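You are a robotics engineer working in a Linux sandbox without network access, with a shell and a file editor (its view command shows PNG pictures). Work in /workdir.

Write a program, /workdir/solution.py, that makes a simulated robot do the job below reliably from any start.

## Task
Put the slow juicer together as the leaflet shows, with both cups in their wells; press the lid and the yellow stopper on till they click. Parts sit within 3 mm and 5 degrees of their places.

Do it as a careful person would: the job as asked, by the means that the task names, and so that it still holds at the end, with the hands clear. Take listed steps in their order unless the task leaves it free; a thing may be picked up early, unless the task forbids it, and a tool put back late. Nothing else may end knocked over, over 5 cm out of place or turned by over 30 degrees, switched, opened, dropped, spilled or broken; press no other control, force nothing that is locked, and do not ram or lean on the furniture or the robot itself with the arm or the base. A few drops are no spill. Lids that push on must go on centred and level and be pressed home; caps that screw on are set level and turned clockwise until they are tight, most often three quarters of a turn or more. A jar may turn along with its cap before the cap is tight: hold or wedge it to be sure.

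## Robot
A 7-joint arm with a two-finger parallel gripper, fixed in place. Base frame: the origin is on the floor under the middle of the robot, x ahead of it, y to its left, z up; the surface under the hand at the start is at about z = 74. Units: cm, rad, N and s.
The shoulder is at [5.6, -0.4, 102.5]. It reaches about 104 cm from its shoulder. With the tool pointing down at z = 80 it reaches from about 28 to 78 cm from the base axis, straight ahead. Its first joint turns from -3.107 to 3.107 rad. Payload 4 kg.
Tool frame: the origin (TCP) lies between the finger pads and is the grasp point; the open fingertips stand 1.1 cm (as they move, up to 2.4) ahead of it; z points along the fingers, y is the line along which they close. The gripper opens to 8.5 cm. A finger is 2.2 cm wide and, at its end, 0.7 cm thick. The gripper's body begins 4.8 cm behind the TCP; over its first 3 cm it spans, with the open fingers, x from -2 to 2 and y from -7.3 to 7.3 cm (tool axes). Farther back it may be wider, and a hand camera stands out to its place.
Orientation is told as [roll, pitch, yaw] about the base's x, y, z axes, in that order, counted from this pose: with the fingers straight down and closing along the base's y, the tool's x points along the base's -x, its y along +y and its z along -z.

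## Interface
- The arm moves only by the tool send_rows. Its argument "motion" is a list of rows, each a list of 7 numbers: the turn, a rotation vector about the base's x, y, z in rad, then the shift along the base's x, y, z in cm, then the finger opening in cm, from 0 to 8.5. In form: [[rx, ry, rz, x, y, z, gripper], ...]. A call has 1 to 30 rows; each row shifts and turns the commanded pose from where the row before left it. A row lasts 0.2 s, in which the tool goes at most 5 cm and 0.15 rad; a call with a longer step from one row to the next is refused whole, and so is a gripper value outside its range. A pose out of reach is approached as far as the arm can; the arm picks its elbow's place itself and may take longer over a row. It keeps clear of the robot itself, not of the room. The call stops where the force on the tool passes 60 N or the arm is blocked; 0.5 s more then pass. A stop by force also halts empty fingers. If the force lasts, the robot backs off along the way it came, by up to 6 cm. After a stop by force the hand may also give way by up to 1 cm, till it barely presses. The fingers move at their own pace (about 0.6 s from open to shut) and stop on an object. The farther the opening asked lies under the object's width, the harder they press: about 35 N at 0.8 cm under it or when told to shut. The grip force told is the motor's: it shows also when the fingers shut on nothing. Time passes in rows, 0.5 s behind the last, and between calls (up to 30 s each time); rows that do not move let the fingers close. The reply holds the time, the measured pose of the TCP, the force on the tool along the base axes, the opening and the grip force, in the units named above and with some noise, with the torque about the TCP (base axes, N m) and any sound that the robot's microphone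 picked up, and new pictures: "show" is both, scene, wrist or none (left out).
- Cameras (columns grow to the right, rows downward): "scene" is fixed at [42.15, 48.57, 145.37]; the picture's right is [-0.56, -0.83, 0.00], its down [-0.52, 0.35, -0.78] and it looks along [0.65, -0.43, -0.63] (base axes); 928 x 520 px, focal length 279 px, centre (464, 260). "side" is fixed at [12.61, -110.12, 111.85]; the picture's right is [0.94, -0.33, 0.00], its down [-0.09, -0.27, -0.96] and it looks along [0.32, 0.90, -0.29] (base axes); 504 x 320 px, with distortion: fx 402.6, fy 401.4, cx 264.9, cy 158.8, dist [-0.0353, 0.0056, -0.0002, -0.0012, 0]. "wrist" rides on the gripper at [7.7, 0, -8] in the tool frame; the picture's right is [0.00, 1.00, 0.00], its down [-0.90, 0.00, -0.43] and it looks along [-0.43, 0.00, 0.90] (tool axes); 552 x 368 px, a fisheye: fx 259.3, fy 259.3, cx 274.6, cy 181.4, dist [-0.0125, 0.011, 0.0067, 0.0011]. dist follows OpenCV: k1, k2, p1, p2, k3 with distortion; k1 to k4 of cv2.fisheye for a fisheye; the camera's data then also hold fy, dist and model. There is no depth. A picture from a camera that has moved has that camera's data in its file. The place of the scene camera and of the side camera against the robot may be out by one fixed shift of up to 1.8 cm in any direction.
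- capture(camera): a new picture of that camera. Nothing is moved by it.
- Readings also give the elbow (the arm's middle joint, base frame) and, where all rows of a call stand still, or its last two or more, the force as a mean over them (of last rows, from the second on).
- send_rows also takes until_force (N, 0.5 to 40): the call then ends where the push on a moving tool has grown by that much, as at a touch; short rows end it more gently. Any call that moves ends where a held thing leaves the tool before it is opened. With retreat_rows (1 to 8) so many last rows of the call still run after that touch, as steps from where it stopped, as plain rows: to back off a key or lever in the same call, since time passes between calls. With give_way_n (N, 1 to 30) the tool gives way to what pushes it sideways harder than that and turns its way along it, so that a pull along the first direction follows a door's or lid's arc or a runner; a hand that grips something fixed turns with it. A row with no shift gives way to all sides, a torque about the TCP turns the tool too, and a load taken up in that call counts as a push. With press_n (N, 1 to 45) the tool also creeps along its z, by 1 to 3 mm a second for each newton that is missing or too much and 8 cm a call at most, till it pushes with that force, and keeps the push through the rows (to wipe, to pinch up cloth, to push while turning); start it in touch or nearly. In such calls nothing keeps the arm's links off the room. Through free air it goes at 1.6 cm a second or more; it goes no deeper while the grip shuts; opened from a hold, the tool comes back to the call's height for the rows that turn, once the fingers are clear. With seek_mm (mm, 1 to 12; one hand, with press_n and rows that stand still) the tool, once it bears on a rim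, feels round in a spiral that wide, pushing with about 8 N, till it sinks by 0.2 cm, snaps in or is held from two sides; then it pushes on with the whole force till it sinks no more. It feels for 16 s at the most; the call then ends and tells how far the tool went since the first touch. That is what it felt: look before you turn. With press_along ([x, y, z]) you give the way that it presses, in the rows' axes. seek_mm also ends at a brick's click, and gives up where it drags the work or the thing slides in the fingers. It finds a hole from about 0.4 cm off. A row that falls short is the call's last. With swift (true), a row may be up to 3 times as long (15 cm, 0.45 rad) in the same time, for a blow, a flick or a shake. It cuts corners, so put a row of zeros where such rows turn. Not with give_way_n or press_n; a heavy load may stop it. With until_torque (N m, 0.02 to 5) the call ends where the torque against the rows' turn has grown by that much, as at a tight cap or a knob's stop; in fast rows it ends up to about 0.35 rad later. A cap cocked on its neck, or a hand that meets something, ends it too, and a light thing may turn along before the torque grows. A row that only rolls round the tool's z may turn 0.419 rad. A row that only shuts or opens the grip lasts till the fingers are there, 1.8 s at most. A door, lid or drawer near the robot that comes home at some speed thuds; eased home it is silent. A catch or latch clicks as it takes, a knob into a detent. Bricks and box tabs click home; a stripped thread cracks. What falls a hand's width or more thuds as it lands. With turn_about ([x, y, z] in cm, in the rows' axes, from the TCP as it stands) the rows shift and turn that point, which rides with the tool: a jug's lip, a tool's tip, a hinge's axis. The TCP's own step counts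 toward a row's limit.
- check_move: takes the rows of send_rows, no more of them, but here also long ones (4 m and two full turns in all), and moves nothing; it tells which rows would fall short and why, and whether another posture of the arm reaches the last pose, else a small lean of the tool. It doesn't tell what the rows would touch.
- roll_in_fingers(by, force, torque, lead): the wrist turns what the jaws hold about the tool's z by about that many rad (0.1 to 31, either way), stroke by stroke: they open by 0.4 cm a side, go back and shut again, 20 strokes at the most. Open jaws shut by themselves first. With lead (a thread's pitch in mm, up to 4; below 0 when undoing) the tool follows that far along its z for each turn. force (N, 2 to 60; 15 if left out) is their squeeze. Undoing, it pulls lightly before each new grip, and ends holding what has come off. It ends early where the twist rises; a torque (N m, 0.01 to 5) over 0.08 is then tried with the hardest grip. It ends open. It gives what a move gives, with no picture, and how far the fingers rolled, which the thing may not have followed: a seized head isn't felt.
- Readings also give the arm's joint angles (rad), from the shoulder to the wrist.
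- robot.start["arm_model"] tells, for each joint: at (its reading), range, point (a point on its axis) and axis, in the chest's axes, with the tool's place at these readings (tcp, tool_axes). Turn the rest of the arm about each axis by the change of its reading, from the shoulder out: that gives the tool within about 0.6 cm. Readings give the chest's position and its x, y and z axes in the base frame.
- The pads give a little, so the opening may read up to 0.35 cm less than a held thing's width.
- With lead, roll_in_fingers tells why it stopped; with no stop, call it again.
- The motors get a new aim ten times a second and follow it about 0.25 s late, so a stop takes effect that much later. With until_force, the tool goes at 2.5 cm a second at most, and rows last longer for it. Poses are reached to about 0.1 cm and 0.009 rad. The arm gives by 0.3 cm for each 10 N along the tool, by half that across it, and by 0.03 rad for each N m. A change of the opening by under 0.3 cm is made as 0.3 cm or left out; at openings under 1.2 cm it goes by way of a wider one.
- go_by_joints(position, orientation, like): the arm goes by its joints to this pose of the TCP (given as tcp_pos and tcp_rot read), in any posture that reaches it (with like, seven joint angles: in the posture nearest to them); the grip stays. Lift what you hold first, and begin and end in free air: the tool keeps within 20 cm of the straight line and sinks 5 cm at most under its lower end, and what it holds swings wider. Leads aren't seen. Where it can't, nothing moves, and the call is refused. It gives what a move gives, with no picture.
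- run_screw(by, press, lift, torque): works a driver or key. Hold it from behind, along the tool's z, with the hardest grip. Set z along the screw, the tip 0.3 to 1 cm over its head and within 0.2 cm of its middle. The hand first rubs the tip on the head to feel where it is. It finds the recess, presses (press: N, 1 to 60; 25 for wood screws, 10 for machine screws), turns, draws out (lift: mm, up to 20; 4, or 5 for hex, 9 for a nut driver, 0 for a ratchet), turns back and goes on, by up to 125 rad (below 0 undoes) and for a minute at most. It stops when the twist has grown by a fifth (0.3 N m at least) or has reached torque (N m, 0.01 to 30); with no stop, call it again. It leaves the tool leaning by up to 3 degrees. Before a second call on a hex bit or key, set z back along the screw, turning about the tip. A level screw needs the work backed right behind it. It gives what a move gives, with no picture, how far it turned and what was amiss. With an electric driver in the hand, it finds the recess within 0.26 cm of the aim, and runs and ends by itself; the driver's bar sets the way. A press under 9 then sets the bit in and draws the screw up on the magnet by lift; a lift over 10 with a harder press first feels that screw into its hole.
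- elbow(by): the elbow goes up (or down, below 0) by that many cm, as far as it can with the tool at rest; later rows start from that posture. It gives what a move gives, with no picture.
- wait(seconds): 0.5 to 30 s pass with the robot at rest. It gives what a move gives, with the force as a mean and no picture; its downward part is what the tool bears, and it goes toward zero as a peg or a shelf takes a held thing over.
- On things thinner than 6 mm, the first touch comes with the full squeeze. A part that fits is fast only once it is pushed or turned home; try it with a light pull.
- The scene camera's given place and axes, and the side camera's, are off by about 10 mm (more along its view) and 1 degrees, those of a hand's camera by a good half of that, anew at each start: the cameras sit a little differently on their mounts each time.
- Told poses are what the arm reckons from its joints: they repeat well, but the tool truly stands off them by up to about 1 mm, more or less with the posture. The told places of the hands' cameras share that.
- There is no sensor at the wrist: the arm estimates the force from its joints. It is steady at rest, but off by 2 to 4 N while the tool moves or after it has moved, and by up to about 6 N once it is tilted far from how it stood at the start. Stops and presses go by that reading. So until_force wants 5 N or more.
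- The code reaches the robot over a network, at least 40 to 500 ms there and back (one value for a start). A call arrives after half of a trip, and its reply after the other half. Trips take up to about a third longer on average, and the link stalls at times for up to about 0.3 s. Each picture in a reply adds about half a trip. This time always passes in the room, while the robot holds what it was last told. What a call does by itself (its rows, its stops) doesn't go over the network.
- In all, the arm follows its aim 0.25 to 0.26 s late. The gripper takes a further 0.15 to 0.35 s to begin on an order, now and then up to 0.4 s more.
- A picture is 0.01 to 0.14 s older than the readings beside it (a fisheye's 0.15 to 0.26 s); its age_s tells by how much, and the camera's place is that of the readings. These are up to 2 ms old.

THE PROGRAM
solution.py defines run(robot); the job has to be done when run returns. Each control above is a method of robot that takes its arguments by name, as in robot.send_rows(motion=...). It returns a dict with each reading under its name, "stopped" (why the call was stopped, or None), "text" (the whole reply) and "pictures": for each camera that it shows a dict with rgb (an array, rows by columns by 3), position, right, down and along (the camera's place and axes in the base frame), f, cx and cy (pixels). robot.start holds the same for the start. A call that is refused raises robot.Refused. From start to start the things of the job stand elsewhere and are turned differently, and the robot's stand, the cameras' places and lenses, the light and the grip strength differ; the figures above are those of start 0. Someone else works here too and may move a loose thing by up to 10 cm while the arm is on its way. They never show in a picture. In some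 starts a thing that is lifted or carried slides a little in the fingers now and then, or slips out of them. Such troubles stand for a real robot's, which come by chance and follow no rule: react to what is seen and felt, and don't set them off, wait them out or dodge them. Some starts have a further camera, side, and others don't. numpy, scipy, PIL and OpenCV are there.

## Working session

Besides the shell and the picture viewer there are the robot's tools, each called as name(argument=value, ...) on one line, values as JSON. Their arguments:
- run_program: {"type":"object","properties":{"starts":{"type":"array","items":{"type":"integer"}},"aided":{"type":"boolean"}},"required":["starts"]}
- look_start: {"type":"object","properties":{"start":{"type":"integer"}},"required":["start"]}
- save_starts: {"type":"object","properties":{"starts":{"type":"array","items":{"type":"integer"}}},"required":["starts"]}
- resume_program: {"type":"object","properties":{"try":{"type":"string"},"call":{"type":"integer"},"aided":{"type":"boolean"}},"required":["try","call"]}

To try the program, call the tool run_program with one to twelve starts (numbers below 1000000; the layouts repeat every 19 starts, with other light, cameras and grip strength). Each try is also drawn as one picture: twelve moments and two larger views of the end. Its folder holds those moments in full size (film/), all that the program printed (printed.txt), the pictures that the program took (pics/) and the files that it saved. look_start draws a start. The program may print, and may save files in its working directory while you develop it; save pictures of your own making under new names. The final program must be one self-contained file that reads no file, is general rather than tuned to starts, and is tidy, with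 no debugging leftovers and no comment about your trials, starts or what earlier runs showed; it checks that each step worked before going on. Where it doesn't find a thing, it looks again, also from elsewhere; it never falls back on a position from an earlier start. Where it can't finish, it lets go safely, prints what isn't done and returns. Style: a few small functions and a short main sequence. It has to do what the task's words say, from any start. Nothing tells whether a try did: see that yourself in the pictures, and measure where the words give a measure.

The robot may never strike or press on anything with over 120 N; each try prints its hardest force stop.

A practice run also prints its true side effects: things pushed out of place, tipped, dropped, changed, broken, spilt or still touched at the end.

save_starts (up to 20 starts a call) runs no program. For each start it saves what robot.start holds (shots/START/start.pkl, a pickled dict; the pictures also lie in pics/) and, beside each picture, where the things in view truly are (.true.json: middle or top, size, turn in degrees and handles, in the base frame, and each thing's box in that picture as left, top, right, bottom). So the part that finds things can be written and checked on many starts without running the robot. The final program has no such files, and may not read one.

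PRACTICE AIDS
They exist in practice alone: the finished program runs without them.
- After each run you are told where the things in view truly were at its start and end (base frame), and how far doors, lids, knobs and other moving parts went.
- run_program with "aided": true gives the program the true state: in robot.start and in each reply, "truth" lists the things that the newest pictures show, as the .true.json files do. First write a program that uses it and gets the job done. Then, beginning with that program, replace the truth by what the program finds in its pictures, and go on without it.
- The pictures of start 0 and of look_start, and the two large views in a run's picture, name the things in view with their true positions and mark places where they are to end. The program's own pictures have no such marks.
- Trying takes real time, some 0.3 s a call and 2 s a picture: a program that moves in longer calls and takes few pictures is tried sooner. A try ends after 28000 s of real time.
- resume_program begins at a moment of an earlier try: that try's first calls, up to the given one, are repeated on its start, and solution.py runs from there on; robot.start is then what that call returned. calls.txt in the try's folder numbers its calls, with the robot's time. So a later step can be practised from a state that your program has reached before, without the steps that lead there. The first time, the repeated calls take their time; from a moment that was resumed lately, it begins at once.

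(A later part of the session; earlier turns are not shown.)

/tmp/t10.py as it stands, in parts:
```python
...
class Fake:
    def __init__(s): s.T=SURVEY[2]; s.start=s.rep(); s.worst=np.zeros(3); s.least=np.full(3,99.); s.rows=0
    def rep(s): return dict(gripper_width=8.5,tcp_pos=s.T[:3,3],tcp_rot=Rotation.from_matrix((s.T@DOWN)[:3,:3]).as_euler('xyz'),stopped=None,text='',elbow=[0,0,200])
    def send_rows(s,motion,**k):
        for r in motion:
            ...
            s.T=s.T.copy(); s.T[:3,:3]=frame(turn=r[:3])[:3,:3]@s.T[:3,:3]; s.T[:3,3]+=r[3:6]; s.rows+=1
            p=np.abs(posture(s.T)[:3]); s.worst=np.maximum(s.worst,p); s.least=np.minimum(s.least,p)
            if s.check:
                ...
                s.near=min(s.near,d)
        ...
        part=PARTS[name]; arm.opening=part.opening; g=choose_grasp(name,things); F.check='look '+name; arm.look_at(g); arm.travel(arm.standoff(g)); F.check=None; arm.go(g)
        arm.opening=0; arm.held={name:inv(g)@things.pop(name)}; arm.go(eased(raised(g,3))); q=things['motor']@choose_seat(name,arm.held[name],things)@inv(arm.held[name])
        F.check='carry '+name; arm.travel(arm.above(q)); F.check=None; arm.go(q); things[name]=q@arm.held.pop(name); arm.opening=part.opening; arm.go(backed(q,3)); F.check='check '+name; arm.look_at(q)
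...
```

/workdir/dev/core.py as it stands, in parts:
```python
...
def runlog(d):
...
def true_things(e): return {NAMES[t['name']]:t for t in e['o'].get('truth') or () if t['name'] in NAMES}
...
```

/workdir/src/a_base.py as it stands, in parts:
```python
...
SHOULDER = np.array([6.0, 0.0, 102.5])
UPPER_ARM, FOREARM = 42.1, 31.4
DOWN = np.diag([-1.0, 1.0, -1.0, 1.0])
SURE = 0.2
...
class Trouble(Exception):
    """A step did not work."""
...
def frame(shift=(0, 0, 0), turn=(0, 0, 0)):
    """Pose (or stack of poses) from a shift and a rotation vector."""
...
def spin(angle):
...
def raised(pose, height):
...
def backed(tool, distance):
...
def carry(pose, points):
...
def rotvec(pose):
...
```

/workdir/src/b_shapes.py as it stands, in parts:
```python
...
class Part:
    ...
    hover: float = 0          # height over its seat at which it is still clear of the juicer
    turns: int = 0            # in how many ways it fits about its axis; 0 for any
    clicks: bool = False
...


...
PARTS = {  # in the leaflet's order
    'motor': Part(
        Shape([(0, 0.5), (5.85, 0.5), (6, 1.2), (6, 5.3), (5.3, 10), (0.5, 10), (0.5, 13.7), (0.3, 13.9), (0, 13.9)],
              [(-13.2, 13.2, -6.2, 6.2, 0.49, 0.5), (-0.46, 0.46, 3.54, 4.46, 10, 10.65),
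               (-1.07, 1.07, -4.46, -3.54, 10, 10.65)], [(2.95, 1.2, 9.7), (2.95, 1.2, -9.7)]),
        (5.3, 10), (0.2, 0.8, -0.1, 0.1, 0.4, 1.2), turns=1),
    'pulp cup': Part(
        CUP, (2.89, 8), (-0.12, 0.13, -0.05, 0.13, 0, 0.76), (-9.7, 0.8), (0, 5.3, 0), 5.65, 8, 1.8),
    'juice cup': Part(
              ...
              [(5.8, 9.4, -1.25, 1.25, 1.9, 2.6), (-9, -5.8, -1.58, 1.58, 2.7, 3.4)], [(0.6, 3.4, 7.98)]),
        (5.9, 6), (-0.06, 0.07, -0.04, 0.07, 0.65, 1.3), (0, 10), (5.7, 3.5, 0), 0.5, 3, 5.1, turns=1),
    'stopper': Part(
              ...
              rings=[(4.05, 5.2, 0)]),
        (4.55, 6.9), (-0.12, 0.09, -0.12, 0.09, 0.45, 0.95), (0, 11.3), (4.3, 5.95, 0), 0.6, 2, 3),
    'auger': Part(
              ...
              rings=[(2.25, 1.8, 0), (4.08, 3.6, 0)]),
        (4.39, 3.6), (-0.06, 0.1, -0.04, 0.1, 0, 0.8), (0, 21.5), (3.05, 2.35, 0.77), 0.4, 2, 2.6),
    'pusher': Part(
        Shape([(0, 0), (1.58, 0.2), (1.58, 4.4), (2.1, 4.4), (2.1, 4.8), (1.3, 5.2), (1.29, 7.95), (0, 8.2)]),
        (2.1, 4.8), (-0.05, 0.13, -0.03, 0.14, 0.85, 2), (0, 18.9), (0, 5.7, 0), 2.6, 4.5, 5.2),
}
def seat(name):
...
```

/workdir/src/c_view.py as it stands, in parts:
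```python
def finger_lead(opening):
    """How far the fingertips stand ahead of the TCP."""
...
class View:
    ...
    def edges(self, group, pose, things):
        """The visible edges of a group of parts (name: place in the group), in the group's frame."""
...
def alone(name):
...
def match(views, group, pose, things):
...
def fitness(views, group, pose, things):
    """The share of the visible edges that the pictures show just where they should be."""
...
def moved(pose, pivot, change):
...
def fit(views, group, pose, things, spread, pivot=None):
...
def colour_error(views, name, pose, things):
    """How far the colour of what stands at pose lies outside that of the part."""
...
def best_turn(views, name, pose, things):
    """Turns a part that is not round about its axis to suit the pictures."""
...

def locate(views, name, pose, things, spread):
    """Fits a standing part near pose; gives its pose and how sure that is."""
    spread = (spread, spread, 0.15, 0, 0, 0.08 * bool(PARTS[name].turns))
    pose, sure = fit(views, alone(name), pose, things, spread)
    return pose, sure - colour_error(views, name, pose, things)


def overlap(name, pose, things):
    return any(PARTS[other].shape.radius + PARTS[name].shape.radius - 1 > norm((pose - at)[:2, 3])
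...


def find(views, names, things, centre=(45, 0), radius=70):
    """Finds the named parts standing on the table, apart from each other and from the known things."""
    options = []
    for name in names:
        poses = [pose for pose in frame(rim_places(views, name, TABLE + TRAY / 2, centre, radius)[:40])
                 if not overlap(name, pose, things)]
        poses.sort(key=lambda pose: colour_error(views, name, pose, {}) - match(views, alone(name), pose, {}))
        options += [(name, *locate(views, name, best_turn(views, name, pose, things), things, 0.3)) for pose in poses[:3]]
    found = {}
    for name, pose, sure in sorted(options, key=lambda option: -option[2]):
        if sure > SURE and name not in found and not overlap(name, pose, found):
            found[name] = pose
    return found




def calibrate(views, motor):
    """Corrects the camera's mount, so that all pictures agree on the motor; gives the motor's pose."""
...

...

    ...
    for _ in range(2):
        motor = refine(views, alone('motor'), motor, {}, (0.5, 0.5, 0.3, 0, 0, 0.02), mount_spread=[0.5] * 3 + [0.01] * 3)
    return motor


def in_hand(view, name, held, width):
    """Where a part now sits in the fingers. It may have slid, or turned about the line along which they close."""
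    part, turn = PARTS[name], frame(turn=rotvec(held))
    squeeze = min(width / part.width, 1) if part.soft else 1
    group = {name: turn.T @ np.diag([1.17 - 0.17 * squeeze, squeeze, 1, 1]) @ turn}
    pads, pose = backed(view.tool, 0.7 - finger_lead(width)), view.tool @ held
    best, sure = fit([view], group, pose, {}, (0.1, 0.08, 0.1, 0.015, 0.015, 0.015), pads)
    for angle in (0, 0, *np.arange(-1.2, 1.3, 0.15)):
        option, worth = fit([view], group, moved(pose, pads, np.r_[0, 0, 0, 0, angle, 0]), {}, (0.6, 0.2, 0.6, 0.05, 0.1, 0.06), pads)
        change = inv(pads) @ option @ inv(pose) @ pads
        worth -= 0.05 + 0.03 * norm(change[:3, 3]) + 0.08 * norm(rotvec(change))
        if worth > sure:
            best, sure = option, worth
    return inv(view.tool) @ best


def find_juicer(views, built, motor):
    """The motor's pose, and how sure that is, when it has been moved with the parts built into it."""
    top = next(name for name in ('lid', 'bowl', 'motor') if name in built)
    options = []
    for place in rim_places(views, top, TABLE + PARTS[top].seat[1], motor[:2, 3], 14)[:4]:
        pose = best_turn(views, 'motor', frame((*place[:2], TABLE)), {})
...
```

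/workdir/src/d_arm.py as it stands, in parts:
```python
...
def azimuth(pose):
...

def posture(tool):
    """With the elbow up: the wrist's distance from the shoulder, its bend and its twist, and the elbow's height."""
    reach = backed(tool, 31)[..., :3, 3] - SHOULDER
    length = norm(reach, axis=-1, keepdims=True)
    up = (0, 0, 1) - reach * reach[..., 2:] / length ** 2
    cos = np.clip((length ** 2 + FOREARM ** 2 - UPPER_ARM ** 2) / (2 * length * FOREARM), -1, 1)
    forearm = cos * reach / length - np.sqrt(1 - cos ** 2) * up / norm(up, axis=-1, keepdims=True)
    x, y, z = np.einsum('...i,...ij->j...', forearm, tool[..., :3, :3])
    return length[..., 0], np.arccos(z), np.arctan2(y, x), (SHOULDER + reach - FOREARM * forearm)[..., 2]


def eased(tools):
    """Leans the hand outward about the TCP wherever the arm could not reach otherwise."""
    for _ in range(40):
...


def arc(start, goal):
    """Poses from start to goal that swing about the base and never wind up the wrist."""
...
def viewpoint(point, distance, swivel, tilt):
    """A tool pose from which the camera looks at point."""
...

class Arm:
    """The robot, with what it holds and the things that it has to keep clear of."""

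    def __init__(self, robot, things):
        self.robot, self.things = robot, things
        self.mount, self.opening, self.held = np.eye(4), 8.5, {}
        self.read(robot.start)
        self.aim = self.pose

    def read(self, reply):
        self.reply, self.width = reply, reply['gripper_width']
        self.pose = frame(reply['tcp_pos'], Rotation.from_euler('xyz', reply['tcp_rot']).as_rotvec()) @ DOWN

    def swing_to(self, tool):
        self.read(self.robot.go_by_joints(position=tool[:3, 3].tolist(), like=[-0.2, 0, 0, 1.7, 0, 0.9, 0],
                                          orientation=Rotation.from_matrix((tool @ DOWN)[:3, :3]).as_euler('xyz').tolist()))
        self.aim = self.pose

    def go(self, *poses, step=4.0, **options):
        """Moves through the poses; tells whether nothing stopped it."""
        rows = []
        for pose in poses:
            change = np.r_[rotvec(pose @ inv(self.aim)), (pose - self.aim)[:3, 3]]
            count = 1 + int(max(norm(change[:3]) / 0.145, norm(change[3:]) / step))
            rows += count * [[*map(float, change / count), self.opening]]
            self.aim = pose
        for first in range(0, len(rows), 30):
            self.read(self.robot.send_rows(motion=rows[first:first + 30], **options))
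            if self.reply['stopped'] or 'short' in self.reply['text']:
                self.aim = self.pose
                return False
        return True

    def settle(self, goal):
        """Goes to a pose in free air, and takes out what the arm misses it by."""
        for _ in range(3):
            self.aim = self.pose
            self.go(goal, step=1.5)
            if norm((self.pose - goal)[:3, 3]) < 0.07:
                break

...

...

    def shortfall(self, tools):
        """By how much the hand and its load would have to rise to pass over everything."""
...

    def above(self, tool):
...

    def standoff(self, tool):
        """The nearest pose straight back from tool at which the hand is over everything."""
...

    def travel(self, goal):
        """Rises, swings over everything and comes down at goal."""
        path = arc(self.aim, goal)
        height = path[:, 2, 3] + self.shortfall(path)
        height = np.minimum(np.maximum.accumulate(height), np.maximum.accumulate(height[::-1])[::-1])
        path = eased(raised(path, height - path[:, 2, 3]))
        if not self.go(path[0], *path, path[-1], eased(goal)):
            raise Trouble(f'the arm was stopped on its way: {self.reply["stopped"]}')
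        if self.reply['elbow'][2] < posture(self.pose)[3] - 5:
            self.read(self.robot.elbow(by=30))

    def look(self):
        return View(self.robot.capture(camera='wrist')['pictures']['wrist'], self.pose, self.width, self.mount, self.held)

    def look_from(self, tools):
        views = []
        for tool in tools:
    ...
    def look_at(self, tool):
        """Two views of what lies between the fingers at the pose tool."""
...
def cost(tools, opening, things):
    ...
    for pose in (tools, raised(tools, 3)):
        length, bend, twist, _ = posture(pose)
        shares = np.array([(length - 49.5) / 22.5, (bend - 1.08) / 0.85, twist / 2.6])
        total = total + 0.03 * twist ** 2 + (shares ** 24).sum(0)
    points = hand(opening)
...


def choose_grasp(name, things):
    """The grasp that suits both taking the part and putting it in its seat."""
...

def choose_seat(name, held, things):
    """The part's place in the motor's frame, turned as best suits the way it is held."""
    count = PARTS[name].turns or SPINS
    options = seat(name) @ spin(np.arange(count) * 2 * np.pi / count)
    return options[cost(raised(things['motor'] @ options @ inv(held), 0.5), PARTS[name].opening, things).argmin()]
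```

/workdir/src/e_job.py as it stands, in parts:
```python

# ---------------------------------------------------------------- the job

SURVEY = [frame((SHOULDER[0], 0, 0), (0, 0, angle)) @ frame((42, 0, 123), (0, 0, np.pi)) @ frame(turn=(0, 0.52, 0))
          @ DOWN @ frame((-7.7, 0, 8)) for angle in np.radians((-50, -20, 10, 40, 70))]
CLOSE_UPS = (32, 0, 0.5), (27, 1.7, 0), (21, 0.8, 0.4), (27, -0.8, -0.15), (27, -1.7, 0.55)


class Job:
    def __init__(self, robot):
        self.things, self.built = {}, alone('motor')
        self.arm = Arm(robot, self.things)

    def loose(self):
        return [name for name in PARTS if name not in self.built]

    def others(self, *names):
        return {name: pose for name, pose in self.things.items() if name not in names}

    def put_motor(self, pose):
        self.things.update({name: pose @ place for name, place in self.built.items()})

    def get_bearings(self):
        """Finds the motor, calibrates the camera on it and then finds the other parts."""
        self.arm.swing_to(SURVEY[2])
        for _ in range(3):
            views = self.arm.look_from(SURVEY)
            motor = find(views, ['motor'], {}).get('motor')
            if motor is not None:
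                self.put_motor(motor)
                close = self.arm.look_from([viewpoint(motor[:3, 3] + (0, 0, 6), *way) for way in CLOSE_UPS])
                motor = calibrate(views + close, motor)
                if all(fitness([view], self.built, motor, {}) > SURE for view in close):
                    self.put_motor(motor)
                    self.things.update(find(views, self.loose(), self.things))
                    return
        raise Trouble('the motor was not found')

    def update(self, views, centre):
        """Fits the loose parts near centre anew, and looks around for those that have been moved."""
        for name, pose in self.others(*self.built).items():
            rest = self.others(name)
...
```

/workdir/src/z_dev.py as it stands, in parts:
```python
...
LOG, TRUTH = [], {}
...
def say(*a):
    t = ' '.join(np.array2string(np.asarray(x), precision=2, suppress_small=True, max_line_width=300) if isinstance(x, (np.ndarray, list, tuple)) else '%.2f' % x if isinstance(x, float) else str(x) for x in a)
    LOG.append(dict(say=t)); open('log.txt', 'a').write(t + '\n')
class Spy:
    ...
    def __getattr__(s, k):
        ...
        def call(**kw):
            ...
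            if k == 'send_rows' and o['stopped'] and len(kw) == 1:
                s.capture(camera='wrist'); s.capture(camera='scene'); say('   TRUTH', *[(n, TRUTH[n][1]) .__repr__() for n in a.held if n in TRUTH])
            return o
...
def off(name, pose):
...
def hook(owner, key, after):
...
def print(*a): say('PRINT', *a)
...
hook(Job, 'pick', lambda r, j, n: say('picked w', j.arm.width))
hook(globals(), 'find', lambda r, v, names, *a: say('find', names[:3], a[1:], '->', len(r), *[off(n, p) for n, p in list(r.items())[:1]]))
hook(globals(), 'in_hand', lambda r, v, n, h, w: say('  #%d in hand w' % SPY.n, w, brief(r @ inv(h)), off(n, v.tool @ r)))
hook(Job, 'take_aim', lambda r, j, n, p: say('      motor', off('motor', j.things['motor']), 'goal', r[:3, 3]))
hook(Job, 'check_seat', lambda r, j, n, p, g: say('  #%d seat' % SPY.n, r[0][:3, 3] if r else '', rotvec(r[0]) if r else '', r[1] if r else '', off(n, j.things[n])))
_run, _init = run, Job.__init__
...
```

View /tmp/m.png

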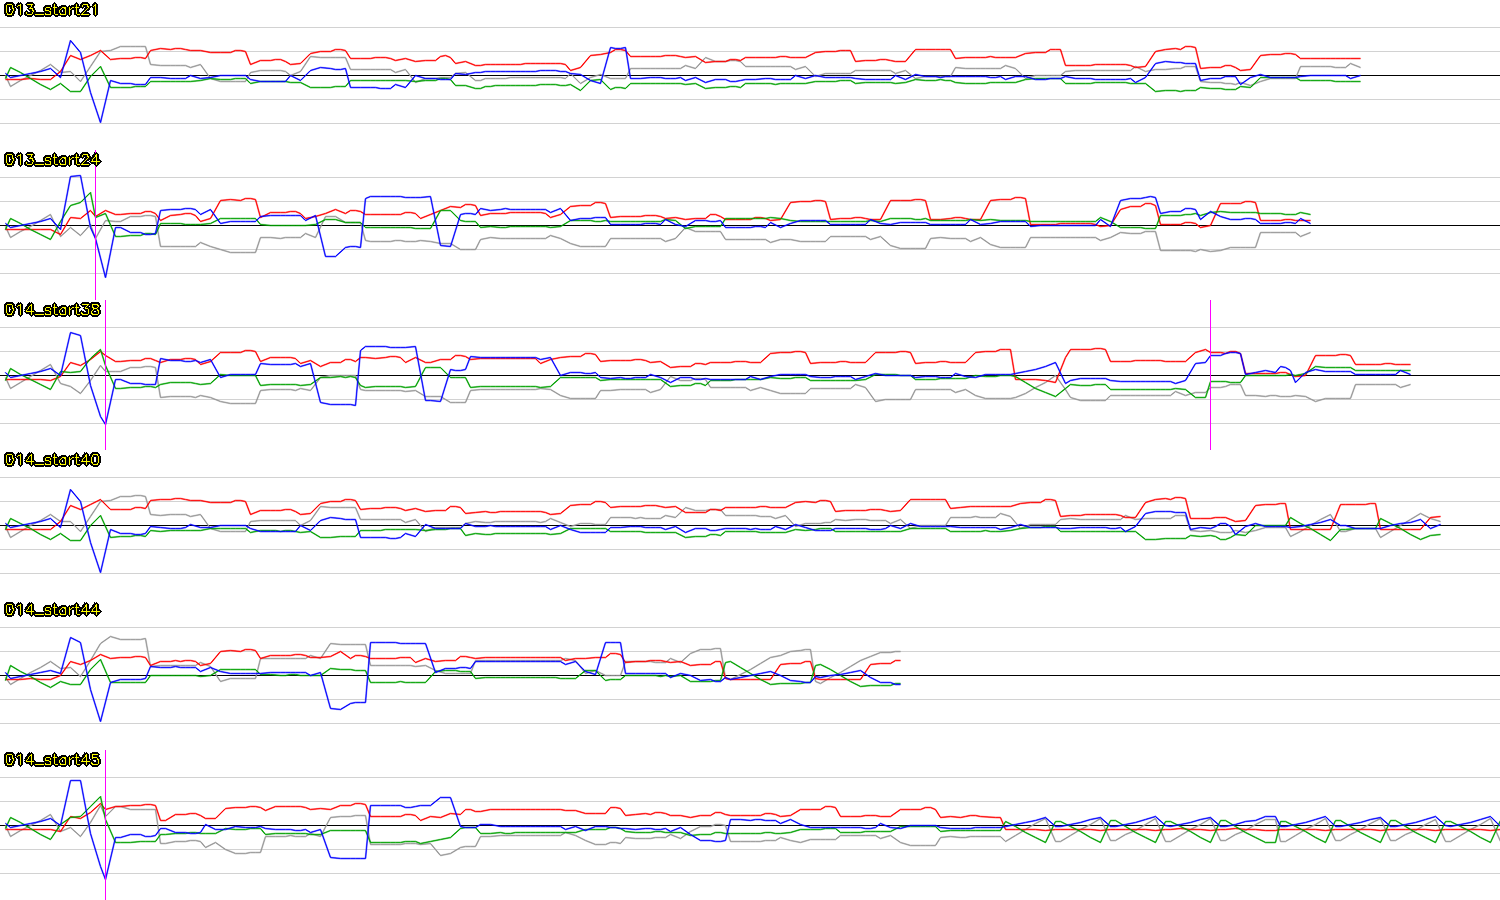

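```bash
cd /workdir; cp -r src /tmp/src_014; python - <<'E'
def sub(p,*pairs):
    s=open(p).read()
    for a,b in pairs:
        assert a in s,a
        s=s.replace(a,b)
    open(p,'w').write(s)
def between(p,a,b,new):
    s=open(p).read(); i=s.index(a); j=s.index(b,i) if b else len(s); open(p,'w').write(s[:i]+new+s[j:])
# shapes
sub('src/b_shapes.py',("    turns: int = 0 ","    onto: str = 'bowl'        # the part that guides it into its place\n    turns: int = 0 "),
 ("5.65, 8, 1.8)","5.65, 8, 1.8, 'motor')"),("0.5, 3, 5.1, turns=1","0.5, 3, 5.1, 'motor', turns=1"),
 ("0.6, 2, 3),","0.6, 2, 3, 'wiper'),"),("0.4, 2, 2.6),","0.4, 2, 2.6, 'lid'),"),("2.6, 4.5, 5.2),","2.6, 4.5, 5.2, 'lid'),"))
# arm
between('src/d_arm.py','def posture','def eased','''def posture(tool):
    """With the elbow up: the wrist's distance from the shoulder, its bend and its twist, and the upper arm's lean."""
    reach = backed(tool, 31)[..., :3, 3] - SHOULDER
    length = norm(reach, axis=-1, keepdims=True)
    up = (0, 0, 1) - reach * reach[..., 2:] / length ** 2
    cos = np.clip((length ** 2 + FOREARM ** 2 - UPPER_ARM ** 2) / (2 * length * FOREARM), -1, 1)
    forearm = cos * reach / length - np.sqrt(1 - cos ** 2) * up / norm(up, axis=-1, keepdims=True)
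    x, y, z = np.einsum('...i,...ij->j...', forearm, tool[..., :3, :3])
    lean = ((reach - FOREARM * forearm) * reach)[..., :2].sum(-1) / norm(reach[..., :2], axis=-1) / UPPER_ARM
    return length[..., 0], np.arccos(z), np.arctan2(y, x), lean


''')
between('src/d_arm.py','class Arm','    def shortfall','''class Arm:
    """The robot, with what it holds and the things that it has to keep clear of."""

    def __init__(self, robot, things):
        self.robot, self.things = robot, things
        self.mount, self.opening, self.held, self.clicked = np.eye(4), 8.5, {}, False
        self.read(robot.start)

    def read(self, reply):
        self.reply, self.width = reply, reply['gripper_width']
        self.pose = frame(reply['tcp_pos'], Rotation.from_euler('xyz', reply['tcp_rot']).as_rotvec()) @ DOWN
        self.clicked |= 'snap' in reply['text']

    def call(self, control, **arguments):
        try:
            self.read(getattr(self.robot, control)(**arguments))
        except self.robot.Refused as refusal:
            raise Trouble(f'the robot refused a move: {refusal}') from refusal

    def swing_to(self, tool):
        """Goes to a pose high in the air by the joints, which brings the arm into its usual posture."""
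        self.call('go_by_joints', position=tool[:3, 3].tolist(), like=[float(azimuth(tool)), 0.3, 0, 1.5, 0, 1.1, 0],
                  orientation=Rotation.from_matrix((tool @ DOWN)[:3, :3]).as_euler('xyz').tolist())

    def go(self, *poses, step=4.0, **options):
        """Moves through the poses; tells whether it got to the end."""
        rows = []
        for before, pose in zip([self.pose, *poses], poses):
            change = np.r_[rotvec(pose @ inv(before)), (pose - before)[:3, 3]]
            count = 1 + int(max(norm(change[:3]) / 0.145, norm(change[3:]) / step))
            rows += count * [[*map(float, change / count), float(self.opening)]]
        for first in range(0, len(rows), 30):
            self.call('send_rows', motion=rows[first:first + 30], **options)
            if self.reply['stopped'] or 'out of reach' in self.reply['text']:
                return False
        return True

    def settle(self, goal):
        """Goes to a pose in free air, and takes out what the arm misses it by."""
        for _ in range(3):
            self.go(goal, step=1.5)
            if norm((self.pose - goal)[:3, 3]) < 0.07:
                break

    def grip(self, opening):
        self.opening = opening
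        self.go(self.pose)

    def lower(self, goal, slack):
        """Lowers the load to goal, feeling round for the hole if it bears early; gives the height that is left."""
        for _ in range(2):
            self.go(raised(self.pose, goal[2, 3] - 0.4 - self.pose[2, 3]), step=0.3, until_force=6)
            if self.pose[2, 3] - goal[2, 3] < slack:
                break
        else:
            self.call('send_rows', motion=[[0] * 6 + [self.opening]] * 3, press_n=8, seek_mm=4, press_along=[0, 0, -1])
        return self.pose[2, 3] - goal[2, 3]

    def press(self):
        """Presses down, a little harder each time, until there is a click."""
        for _ in range(14):
            if self.clicked or self.reply['contact_force'][2] > 40:
                break
            self.go(raised(self.pose, -0.25))

''')
between('src/d_arm.py','    def travel','    def look(self)','''    def travel(self, goal):
        """Rises, swings over everything and comes down at goal."""
        path = arc(self.pose, goal)
        height = path[:, 2, 3] + self.shortfall(path)
        height = np.minimum(np.maximum.accumulate(height), np.maximum.accumulate(height[::-1])[::-1])
        path = eased(raised(path, height - path[:, 2, 3]))
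        if not self.go(*path, path[-1], eased(goal)):
            reason = self.reply['stopped']
            if not reason:
                self.swing_to(eased(raised(self.pose, 10)))
            raise Trouble(f'the arm was stopped on its way: {reason or "out of reach"}')
        _, lean, swivel, *_ = self.reply['joint angles']
        if lean > 0.2 and abs(swivel) > 0.6:
            self.call('elbow', by=30)

''')
sub('src/d_arm.py',("length, bend, twist, _ = posture(pose)","length, bend, twist, lean = posture(pose)"),
 ("total = total + 0.03 * twist ** 2 + (shares ** 24).sum(0)","total = total + 0.03 * twist ** 2 + (shares ** 24).sum(0) + 2 * np.maximum(0.1 - lean, 0)"),
 ("def choose_seat(name, held, things):\n    \"\"\"The part's place in the motor's frame, turned as best suits the way it is held.\"\"\"","def choose_turn(name, place, held, things):\n    \"\"\"The part's place in the motor's frame, turned as best suits the way it is held.\"\"\""),
 ("options = seat(name) @ spin(np.arange(count)","options = place @ spin(np.arange(count)"))
# view
between('src/c_view.py','def locate','def overlap','''def locate(views, name, pose, things, spread):
    """Fits a part near pose; gives its pose and how sure that is."""
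    tilt = 0.08 * (pose[2, 2] < 0.9999)
    pose, sure = fit(views, alone(name), pose, things, (spread, spread, 0.15, tilt, tilt, 0.08 * bool(PARTS[name].turns)))
    return pose, sure - colour_error(views, name, pose, things)


''')
sub('src/c_view.py',("def find(views, names, things, centre=(45, 0), radius=70):","def find(views, names, things, centre=(45, 0), radius=70, doubted=()):"),
 ('''apart from each other and from the known things."""''','''apart from each other and from the known things.

    doubted lists names and poses that a closer look did not bear out; these count for less.
    """
    def doubt(name, pose):
        return 0.15 * sum(name == other and norm((pose - at)[:2, 3]) < 2 for other, at in doubted)
'''),
 ("colour_error(views, name, pose, {}) - match(views, alone(name), pose, {}))","doubt(name, pose) + colour_error(views, name, pose, {}) - match(views, alone(name), pose, {}))"),
 ("key=lambda option: -option[2]):\n        if sure > SURE and","key=lambda option: doubt(*option[:2]) - option[2]):\n        if sure - doubt(name, pose) > SURE and"),
 ("    return found\n\n\n\n\n","    return found\n\n\n"),
 ("mount_spread=[0.5] * 3 + [0.01] * 3)\n    return motor","mount_spread=[0.5] * 3 + [0.01] * 3)\n    return max(motor @ spin((0, np.pi)), key=lambda pose: match(views, alone('motor'), pose, {}))"))
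between('src/c_view.py','def in_hand','def find_juicer','''def in_hand(view, name, held, width):
    """Where a part now sits in the fingers. It may have slid, or turned about the line along which they close."""
    part, turn = PARTS[name], frame(turn=rotvec(held))
    squeeze = min(width / part.width, 1) if part.soft else 1
    group = {name: turn.T @ np.diag([1.17 - 0.17 * squeeze, squeeze, 1, 1]) @ turn}
    pads, pose = backed(view.tool, 0.7 - finger_lead(width)), view.tool @ held
    slid = [(raised(pose, -drop), (0.1, 0.08, 0.15, 0.015, 0.02, 0.015)) for drop in np.arange(0, 1.6, 0.25)]
    turned = [(moved(pose, pads, np.r_[0, 0, 0, 0, angle, 0]), (0.6, 0.2, 0.6, 0.05, 0.1, 0.06))
              for angle in (0, *np.arange(-1.2, 1.3, 0.15))]

    def worth(option):
        change = inv(pads) @ option[0] @ inv(pose) @ pads
        across, (roll, pitch, yaw) = norm(change[:2, 3]), rotvec(change)
        return (option[1] - min(0.3 * across, 0.05) - min(0.6 * norm((roll, pitch, yaw)), 0.04)
                - 0.03 * norm(change[:3, 3]) - 0.08 * abs(pitch))

    options = [fit([view], group, start, {}, spread, pads) for start, spread in slid + turned]
    return inv(view.tool) @ max(options, key=worth)[0]


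''')
open('src/e_job.py','w').write('''

# ---------------------------------------------------------------- the job

SURVEY = [frame((SHOULDER[0], 0, 0), (0, 0, angle)) @ frame((52, 0, 122), (0, 0, np.pi)) @ frame(turn=(0, 0.32, 0))
          @ DOWN @ frame((-7.7, 0, 8)) for angle in np.radians((-50, -20, 10, 40, 70))]
CLOSE_UPS = (30, 0, 0.15), (27, 1.7, 0), (21, 0.8, 0.4), (27, -0.8, -0.15), (27, -1.7, 0.55)


class Job:
    def __init__(self, robot):
        self.things, self.built, self.doubted = {}, alone('motor'), []
        self.arm = Arm(robot, self.things)

    def loose(self):
        return [name for name in PARTS if name not in self.built]

    def others(self, *names):
        return {name: pose for name, pose in self.things.items() if name not in names}

    def put_motor(self, pose):
        self.things.update({name: pose @ place for name, place in self.built.items()})

    def get_bearings(self):
        """Finds the motor, calibrates the camera on it and then finds the other parts."""
        arm = self.arm
        arm.swing_to(SURVEY[0])
        views = arm.look_from(SURVEY)
        motor = find(views, ['motor'], {}).get('motor')
        if motor is None:
            raise Trouble('the motor was not found')
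        self.put_motor(motor)
        close = arm.look_from([viewpoint(motor[:3, 3] + (0, 0, 6), *way) for way in CLOSE_UPS])
        motor = calibrate(views + close, motor)
        if any(fitness([view], self.built, motor, {}) < SURE for view in close):
            arm.mount[:] = np.eye(4)
            arm.travel(SURVEY[2])
            raise Trouble('the motor is not where it was')
        self.put_motor(motor)
        self.things.update(find(views, self.loose(), self.things))

    def update(self, views, centre):
        """Fits the loose parts near centre anew, and looks around for those that have been moved."""
        for name, pose in self.others(*self.built).items():
            rest = self.others(name)
            if norm((pose - centre)[:2, 3]) < 20 and len(views[-1].edges(alone(name), pose, rest)) > 0.3 * len(PARTS[name].shape.fixed_edges):
                fitted, sure = locate(views, name, best_turn(views, name, pose, rest), rest, 0.4)
                self.things[name] = fitted
                if sure < SURE:
                    self.doubted.append((name, self.things.pop(name)))
                    self.things.update(find(views, [name], rest, pose[:2, 3], 13))

    def sight(self, name):
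        """Looks at a part from close by, until it stands where it was thought to; gives the grasp for it."""
        for _ in range(4):
            if name not in self.things:
                missing = [other for other in self.loose() if other not in self.things]
                self.things.update(find(self.arm.look_from(SURVEY), missing, self.things, doubted=self.doubted))
            if name not in self.things:
                break
            thought = self.things[name]
            self.update(self.arm.look_at(choose_grasp(name, self.things)), thought)
            if name in self.things and norm((self.things[name] - thought)[:3, 3]) < 1.5:
                return choose_grasp(name, self.things)
        raise Trouble(f'the {name} was not found')

    def pick(self, name):
        arm = self.arm
        arm.opening = PARTS[name].opening
        grasp = self.sight(name)
        arm.travel(arm.standoff(grasp))
        if not any(arm.go(grasp, step=0.5, until_force=8) or norm((arm.pose - grasp)[:3, 3]) < 0.3 for _ in range(2)):
            arm.go(backed(arm.pose, 3), step=1.5)
            raise Trouble(f'the hand met something on its way to the {name}')
        arm.grip(0)
        arm.held = {name: inv(arm.pose) @ self.things.pop(name)}
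        self.check_hold(name)
        arm.go(eased(raised(arm.pose, 3)), step=1.5)

    def check_hold(self, name):
        """If the fingers have lost the part, opens them and expects it below."""
        arm, part = self.arm, PARTS[name]
        if not (0.65 if part.soft else 1) * part.width - 0.3 < arm.width < part.width + 0.5:
            self.things[name] = arm.pose @ arm.held.pop(name)
            arm.grip(min(max(part.opening, arm.width + 1), 8.5))
            raise Trouble(f'the {name} is not in the fingers')

    def track_juicer(self, views, things):
        """Fits the juicer's pose anew; looks around for it if it is no longer there."""
        motor = self.things['motor']
        pose, sure = fit(views, self.built, motor, things, (0.15, 0.15, 0.05, 0, 0, 0.01))
        if sure < SURE:
            views = self.arm.look_from([viewpoint(motor[:3, 3] + (0, 0, 8), 34, swivel, 0.1) for swivel in (-0.8, 0.8)])
            pose, sure = find_juicer(views, self.built, motor)
        if sure < SURE:
            raise Trouble('the juicer was not found')
        self.put_motor(pose)

    def take_aim(self, name, place):
        """Sees how the part sits in the fingers and where the juicer stands; gives the tool pose that seats it."""
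        arm = self.arm
        self.check_hold(name)
        view = arm.look()
        arm.held[name] = in_hand(view, name, arm.held[name], arm.width)
        self.track_juicer([view], {name: view.tool @ arm.held[name]})
        return self.things['motor'] @ place @ inv(arm.held[name])

    def line_up(self, name):
        """Brings the part just over its seat; gives its place in the juicer and the tool pose that seats it."""
        arm, part = self.arm, PARTS[name]
        for _ in range(4):
            place = choose_turn(name, self.built[part.onto] @ inv(seat(part.onto)) @ seat(name), arm.held[name], self.things)
            arm.travel(arm.above(self.things['motor'] @ place @ inv(arm.held[name])))
            goal = self.take_aim(name, place)
            if norm((goal - arm.pose)[:2, 3]) < 1.5 and norm(rotvec(goal @ inv(arm.pose))) < 0.2:
                arm.go(eased(raised(goal, arm.pose[2, 3] - goal[2, 3])), raised(goal, part.hover), step=2)
                goal = self.take_aim(name, place)
                if norm((goal - arm.pose)[:2, 3]) < 0.7:
                    arm.settle(raised(goal, part.hover))
                    return place, goal
        raise Trouble(f'the {name} could not be lined up')

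    def put(self, name):
        """Puts the held part into its seat and lets go of it; gives its place in the juicer."""
        arm, part = self.arm, PARTS[name]
        place, goal = self.line_up(name)
        arm.clicked = False
        if arm.lower(goal, 0.45 if part.clicks else 0.25) > 1.3:
            arm.go(raised(goal, part.hover), step=1)
            raise Trouble(f'the {name} did not go in')
        self.check_hold(name)
        if part.clicks:
            arm.press()
        arm.grip(part.opening)
        self.things[name] = self.things['motor'] @ place
        arm.held = {}
        arm.go(backed(arm.pose, 3), step=1.5)
        return place

    def press_on(self, name):
        """Presses on a part's top with the fingertips."""
        arm, part = self.arm, PARTS[name]
        arm.opening = part.width - 1.3
        top = frame(carry(self.things[name], np.array([[0, 0, part.shape.height]]))[0])
        tool = backed(top @ spin(azimuth(top) + np.pi) @ DOWN, finger_lead(arm.opening))
        arm.travel(arm.above(tool))
        arm.settle(raised(tool, 1.5))
        arm.go(tool, step=0.3, until_force=8)
        arm.press()
        arm.go(raised(tool, 2), step=1)

    def measure(self, name, place):
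        """Looks at a part that has been put in; gives its offset from its place."""
        views = self.arm.look_at(self.arm.pose @ frame((0, 0, 3)))
        self.track_juicer(views, {name: self.things[name]})
        place, rest = self.things['motor'] @ place, self.others(name)
        near, wide = (fit(views, alone(name), place, rest, np.multiply(scale, (0.2, 0.2, 0.3, 0.04, 0.04, 0.04)))
                      for scale in (1, 3))
        self.things[name], sure = wide if wide[1] > near[1] + 0.05 else near
        if sure < SURE:
            raise Trouble(f'the {name} is not in its seat')
        return inv(place) @ self.things[name]

    def install(self, name, play):
        """Takes a part, puts it in and checks that it sits level, all the way down and within play of its place."""
        arm, part = self.arm, PARTS[name]
        if arm.held:
            self.check_hold(name)
        else:
            self.pick(name)
        place = self.put(name)
        offset = self.measure(name, place)
        middle = carry(offset, np.array([[0, 0, part.shape.height / 2]]))[0] - (0, 0, part.shape.height / 2)
        if part.clicks and not arm.clicked and norm(middle[:2]) < 0.4:
            self.press_on(name)
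        if part.clicks and not arm.clicked:
            raise Trouble(f'the {name} did not click')
        if not part.clicks and (norm(middle[:2]) > play or middle[2] > 0.27 or offset[2, 2] < np.cos(0.065)):
            raise Trouble(f'the {name} does not sit right')
        self.built[name] = place @ frame((*0.6 * middle[:2], 0))
        self.put_motor(self.things['motor'])


def attempt(step, *ways):
    """Does a step in each of these ways, until it works."""
    for count, arguments in enumerate(ways, 1):
        try:
            return step(*arguments)
        except Trouble as trouble:
            if count == len(ways):
                raise
            print(f'Trying again, since {trouble}.')


def run(robot):
    job = Job(robot)
    try:
        attempt(job.get_bearings, (), (), (), ())
        for name in job.loose():
            attempt(job.install, *[(name, play) for play in (0.22, 0.27, 0.3, 0.3, 0.3)])
    except Trouble as trouble:
        print('Not done:', trouble)
''')
sub('src/z_dev.py',("if isinstance(x, (np.ndarray, list, tuple))","if isinstance(x, np.ndarray) or isinstance(x, list) and not any(isinstance(y, str) for y in x)"),
 ("lambda r, v, names, *a: say('find', names[:3], a[1:], '->'","lambda r, v, names, *a, **k: say('find', names[:3], *a[1:], '->'"),
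 ("hook(Job, 'check_seat', lambda r, j, n, p, g: say('  #%d seat' % SPY.n, r[0][:3, 3] if r else '', rotvec(r[0]) if r else '', r[1] if r else '', off(n, j.things[n])))",
  "hook(Job, 'measure', lambda r, j, n, p: say('  #%d seat' % SPY.n, carry(r, np.array([[0, 0, PARTS[n].shape.height / 2]]))[0] - (0, 0, PARTS[n].shape.height / 2), rotvec(r), off(n, j.things[n]), 'true', off(n, frame(TRUTH['motor'][1]['centre'][:2] + [74]) @ spin(rotvec(j.things['motor'])[2]) @ seat(n)) if 'motor' in TRUTH else ''))\n"
  "def peek(r, a, *k):\n    if TRUTH and a.held: SPY.capture(camera='wrist'); say('      lowered, left', r, *[off(n, a.pose @ p) for n, p in a.held.items()])\nhook(Arm, 'lower', peek)"),
 ("s.capture(camera='wrist'); s.capture(camera='scene'); say(","s.robot.wait(seconds=2); s.capture(camera='wrist'); s.capture(camera='scene'); say("))
E
./build.sh; sed -i 's/choose_seat(name,arm.held\[name\],things)/choose_turn(name,seat(name),arm.held[name],things)/; s/elbow=\[0,0,200\])/**{"joint angles":[0]*7})/; s/posture(s.T)\[:3\])/posture(s.T)); p[3]=posture(s.T)[3]/; s/np.zeros(3); s.least=np.full(3/np.zeros(4); s.least=np.full(4/; s/s.T=SURVEY\[2\]/s.T=SURVEY[0]/' /tmp/t10.py; cp /tmp/t10.py dev/dry.py; export OMP_NUM_THREADS=1; python dev/dry.py 0 > /tmp/o0 2>&1 & python dev/dry.py 1 > /tmp/o1 2>&1; wait; cat /tmp/o0 /tmp/o1
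```

```text
19 918 [35.28  0.5   0.    0.01] [68.58  1.92  2.25  0.87] (np.float32(1.7), 'auger', 'carry lid')
21 826 [40.45  0.54  0.    0.15] [71.49  1.93  2.1   0.88] (np.float32(1.7), 'auger', 'carry lid')
23 823 [34.87  0.43  0.    0.04] [69.31  1.58  2.35  0.87] (np.float32(1.7), 'auger', 'carry lid')
25 877 [35.12  0.6   0.    0.  ] [69.06  1.63  2.25  0.87] (np.float32(1.7), 'auger', 'carry lid')
27 828 [40.82  0.52  0.    0.15] [71.34  1.8   2.07  0.93] (np.float32(1.7), 'auger', 'carry lid')
29 818 [35.84  0.49  0.    0.03] [68.52  1.64  2.33  0.88] (np.float32(1.7), 'auger', 'carry lid')
31 842 [44.8   0.57  0.    0.15] [71.55  1.83  2.04  0.92] (np.float32(1.7), 'auger', 'carry lid')
33 828 [36.76  0.5   0.    0.05] [69.92  1.71  2.18  0.91] (np.float32(1.7), 'auger', 'carry lid')
35 854 [35.47  0.58  0.    0.01] [69.91  1.81  2.3   0.87] (np.float32(1.7), 'auger', 'carry lid')
37 825 [35.17  0.51  0.    0.03] [68.44  1.72  2.36  0.87] (np.float32(1.7), 'auger', 'carry lid')
20 838 [36.28  0.52  0.    0.03] [70.58  1.72  2.19  0.9 ] (np.float32(1.7), 'auger', 'carry lid')
22 827 [35.34  0.49  0.    0.01] [70.75  1.58  2.26  0.9 ] (np.float32(1.7), 'auger', 'carry lid')
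24 902 [32.68  0.45  0.   -0.09] [71.31  1.58  2.42  0.91] (np.float32(1.7), 'auger', 'carry lid')
26 856 [35.72  0.45  0.    0.03] [67.14  1.52  2.36  0.84] (np.float32(1.7), 'auger', 'carry lid')
28 854 [33.62  0.47  0.    0.02] [71.46  1.72  2.19  0.91] (np.float32(1.7), 'auger', 'carry lid')
30 832 [36.14  0.53  0.    0.04] [66.95  1.61  2.34  0.84] (np.float32(1.7), 'auger', 'carry lid')
32 844 [34.69  0.48  0.    0.03] [70.4   1.58  2.33  0.9 ] (np.float32(1.7), 'auger', 'carry lid')
34 841 [37.79  0.52  0.    0.08] [69.19  1.67  2.16  0.89] (np.float32(1.7), 'auger', 'carry lid')
36 847 [40.87  0.49  0.    0.15] [70.71  1.77  2.08  0.9 ] (np.float32(1.7), 'auger', 'carry lid')
```

```bash
cd /workdir; cat > dev/inhand.py <<'E'
exec(open('/workdir/dev/core.py').read())
import time
R={}
for d in sys.argv[1:]:
    L=runlog(d); last={}
    for n,e in L.items():
        if 'pic' not in e or not e['held'] or e['kw']['camera']!='wrist' or L[n-1]['o']['stopped'] or 'until_force' in L[n-1]['kw'] or 'press_n' in L[n-1]['kw']: continue
        (name,H),=e['held'].items(); t=true_things(e).get(name)
        if not t or e['w']<.1: continue
        if name in last and n-last[name][0]<5: H=last[name][1]
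        v=view(e); t0=time.time(); r=in_hand(v,name,H,e['w']); last[name]=(n,r); p=v.tool@r
        err=carry(p,np.array([[.2*(name=='bowl'),0,PARTS[name].shape.height/2]]))[0]-t['centre']; tilt=np.degrees(np.arccos(min(1,p[2,2])))
        R.setdefault(name,[]).append([norm(err[:2]),err[2],tilt-t['tilt']])
        if norm(err[:2])>.22 or abs(err[2])>.27 or abs(tilt-t['tilt'])>3.5: print(d,n,name,err,'%.0f/%d'%(tilt,t['tilt']),(r@inv(H))[:3,3],rotvec(r@inv(H)),'%.1fs'%(time.time()-t0))
for k,v in R.items(): print(k,len(v),np.mean(v,0),np.std(v,0))
E
export OMP_NUM_THREADS=1; python dev/inhand.py 013_start21 014_start38 014_start43 014_start45 > /tmp/o0 2>&1 & python dev/inhand.py 013_start24 014_start40 014_start44 014_start39 014_start42 > /tmp/o1 2>&1; wait; cat /tmp/o0 /tmp/o1
```

```text
013_start21 172 strainer [-0.14  0.1  -0.31] 1/0 [0.01 0.05 0.19] [ 0.02 -0.02 -0.03] 0.7s
013_start21 174 strainer [-0.13  0.08 -0.34] 0/1 [ 0.01  0.03 -0.03] [-0.    0.01  0.  ] 0.6s
014_start43 75 bowl [-0.01  0.22 -0.22] 0/0 [-0.03 -0.01  0.03] [ 0. -0. -0.] 1.3s
014_start43 122 seal [-0.17  0.18 -0.33] 1/1 [0.01 0.   0.1 ] [ 0.   -0.01  0.01] 0.5s
pulp cup 8 [ 0.07 -0.    0.23] [0.04 0.08 0.37]
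juice cup 8 [0.09 0.05 0.18] [0.03 0.06 0.63]
bowl 8 [ 0.13 -0.12  0.16] [0.05 0.11 0.29]
stopper 8 [ 0.1  -0.09 -0.03] [0.03 0.11 1.67]
seal 8 [ 0.17 -0.14  0.33] [0.05 0.15 0.52]
wiper 8 [ 0.1  -0.07  0.18] [0.03 0.1  0.05]
strainer 6 [ 0.1  -0.1   0.13] [0.06 0.17 0.67]
auger 6 [0.13 0.02 1.  ] [0.03 0.06 0.88]
lid 4 [ 0.1   0.   -0.03] [0.04 0.08 0.26]
hopper 4 [ 0.06 -0.05  0.14] [0.03 0.09 0.35]
pusher 4 [0.11 0.   0.29] [0.03 0.06 0.21]
013_start24 233 hopper [0.17 0.14 0.07] 2/2 [ 0.22  0.01 -0.23] [-0.02 -0.07 -0.03] 0.6s
014_start44 55 juice cup [0.27 0.03 0.17] 0/1 [ 0.01 -0.02  0.02] [0.   0.   0.01] 0.6s
014_start44 76 bowl [ 0.06 -0.25 -0.12] 1/0 [-0.02 -0.03  0.05] [-0.   -0.01 -0.03] 1.6s
pulp cup 10 [ 0.11 -0.01  0.3 ] [0.04 0.04 0.71]
juice cup 10 [0.14 0.07 0.18] [0.06 0.05 0.68]
bowl 10 [ 0.14 -0.13  0.15] [0.06 0.05 0.42]
stopper 6 [ 0.11 -0.05  0.64] [0.04 0.11 2.13]
seal 6 [ 0.13 -0.12  0.02] [0.03 0.08 0.51]
wiper 4 [ 0.12 -0.02  0.31] [0.07 0.03 0.08]
strainer 4 [ 0.11 -0.05  0.23] [0.05 0.03 0.23]
auger 4 [ 0.1  -0.02  0.29] [0.04 0.04 0.52]
lid 4 [ 0.1  -0.02  0.3 ] [0.05 0.04 0.07]
hopper 4 [ 0.15  0.   -0.08] [0.06 0.07 0.22]
pusher 2 [ 0.16  0.02 -0.3 ] [0.   0.02 0.09]
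```

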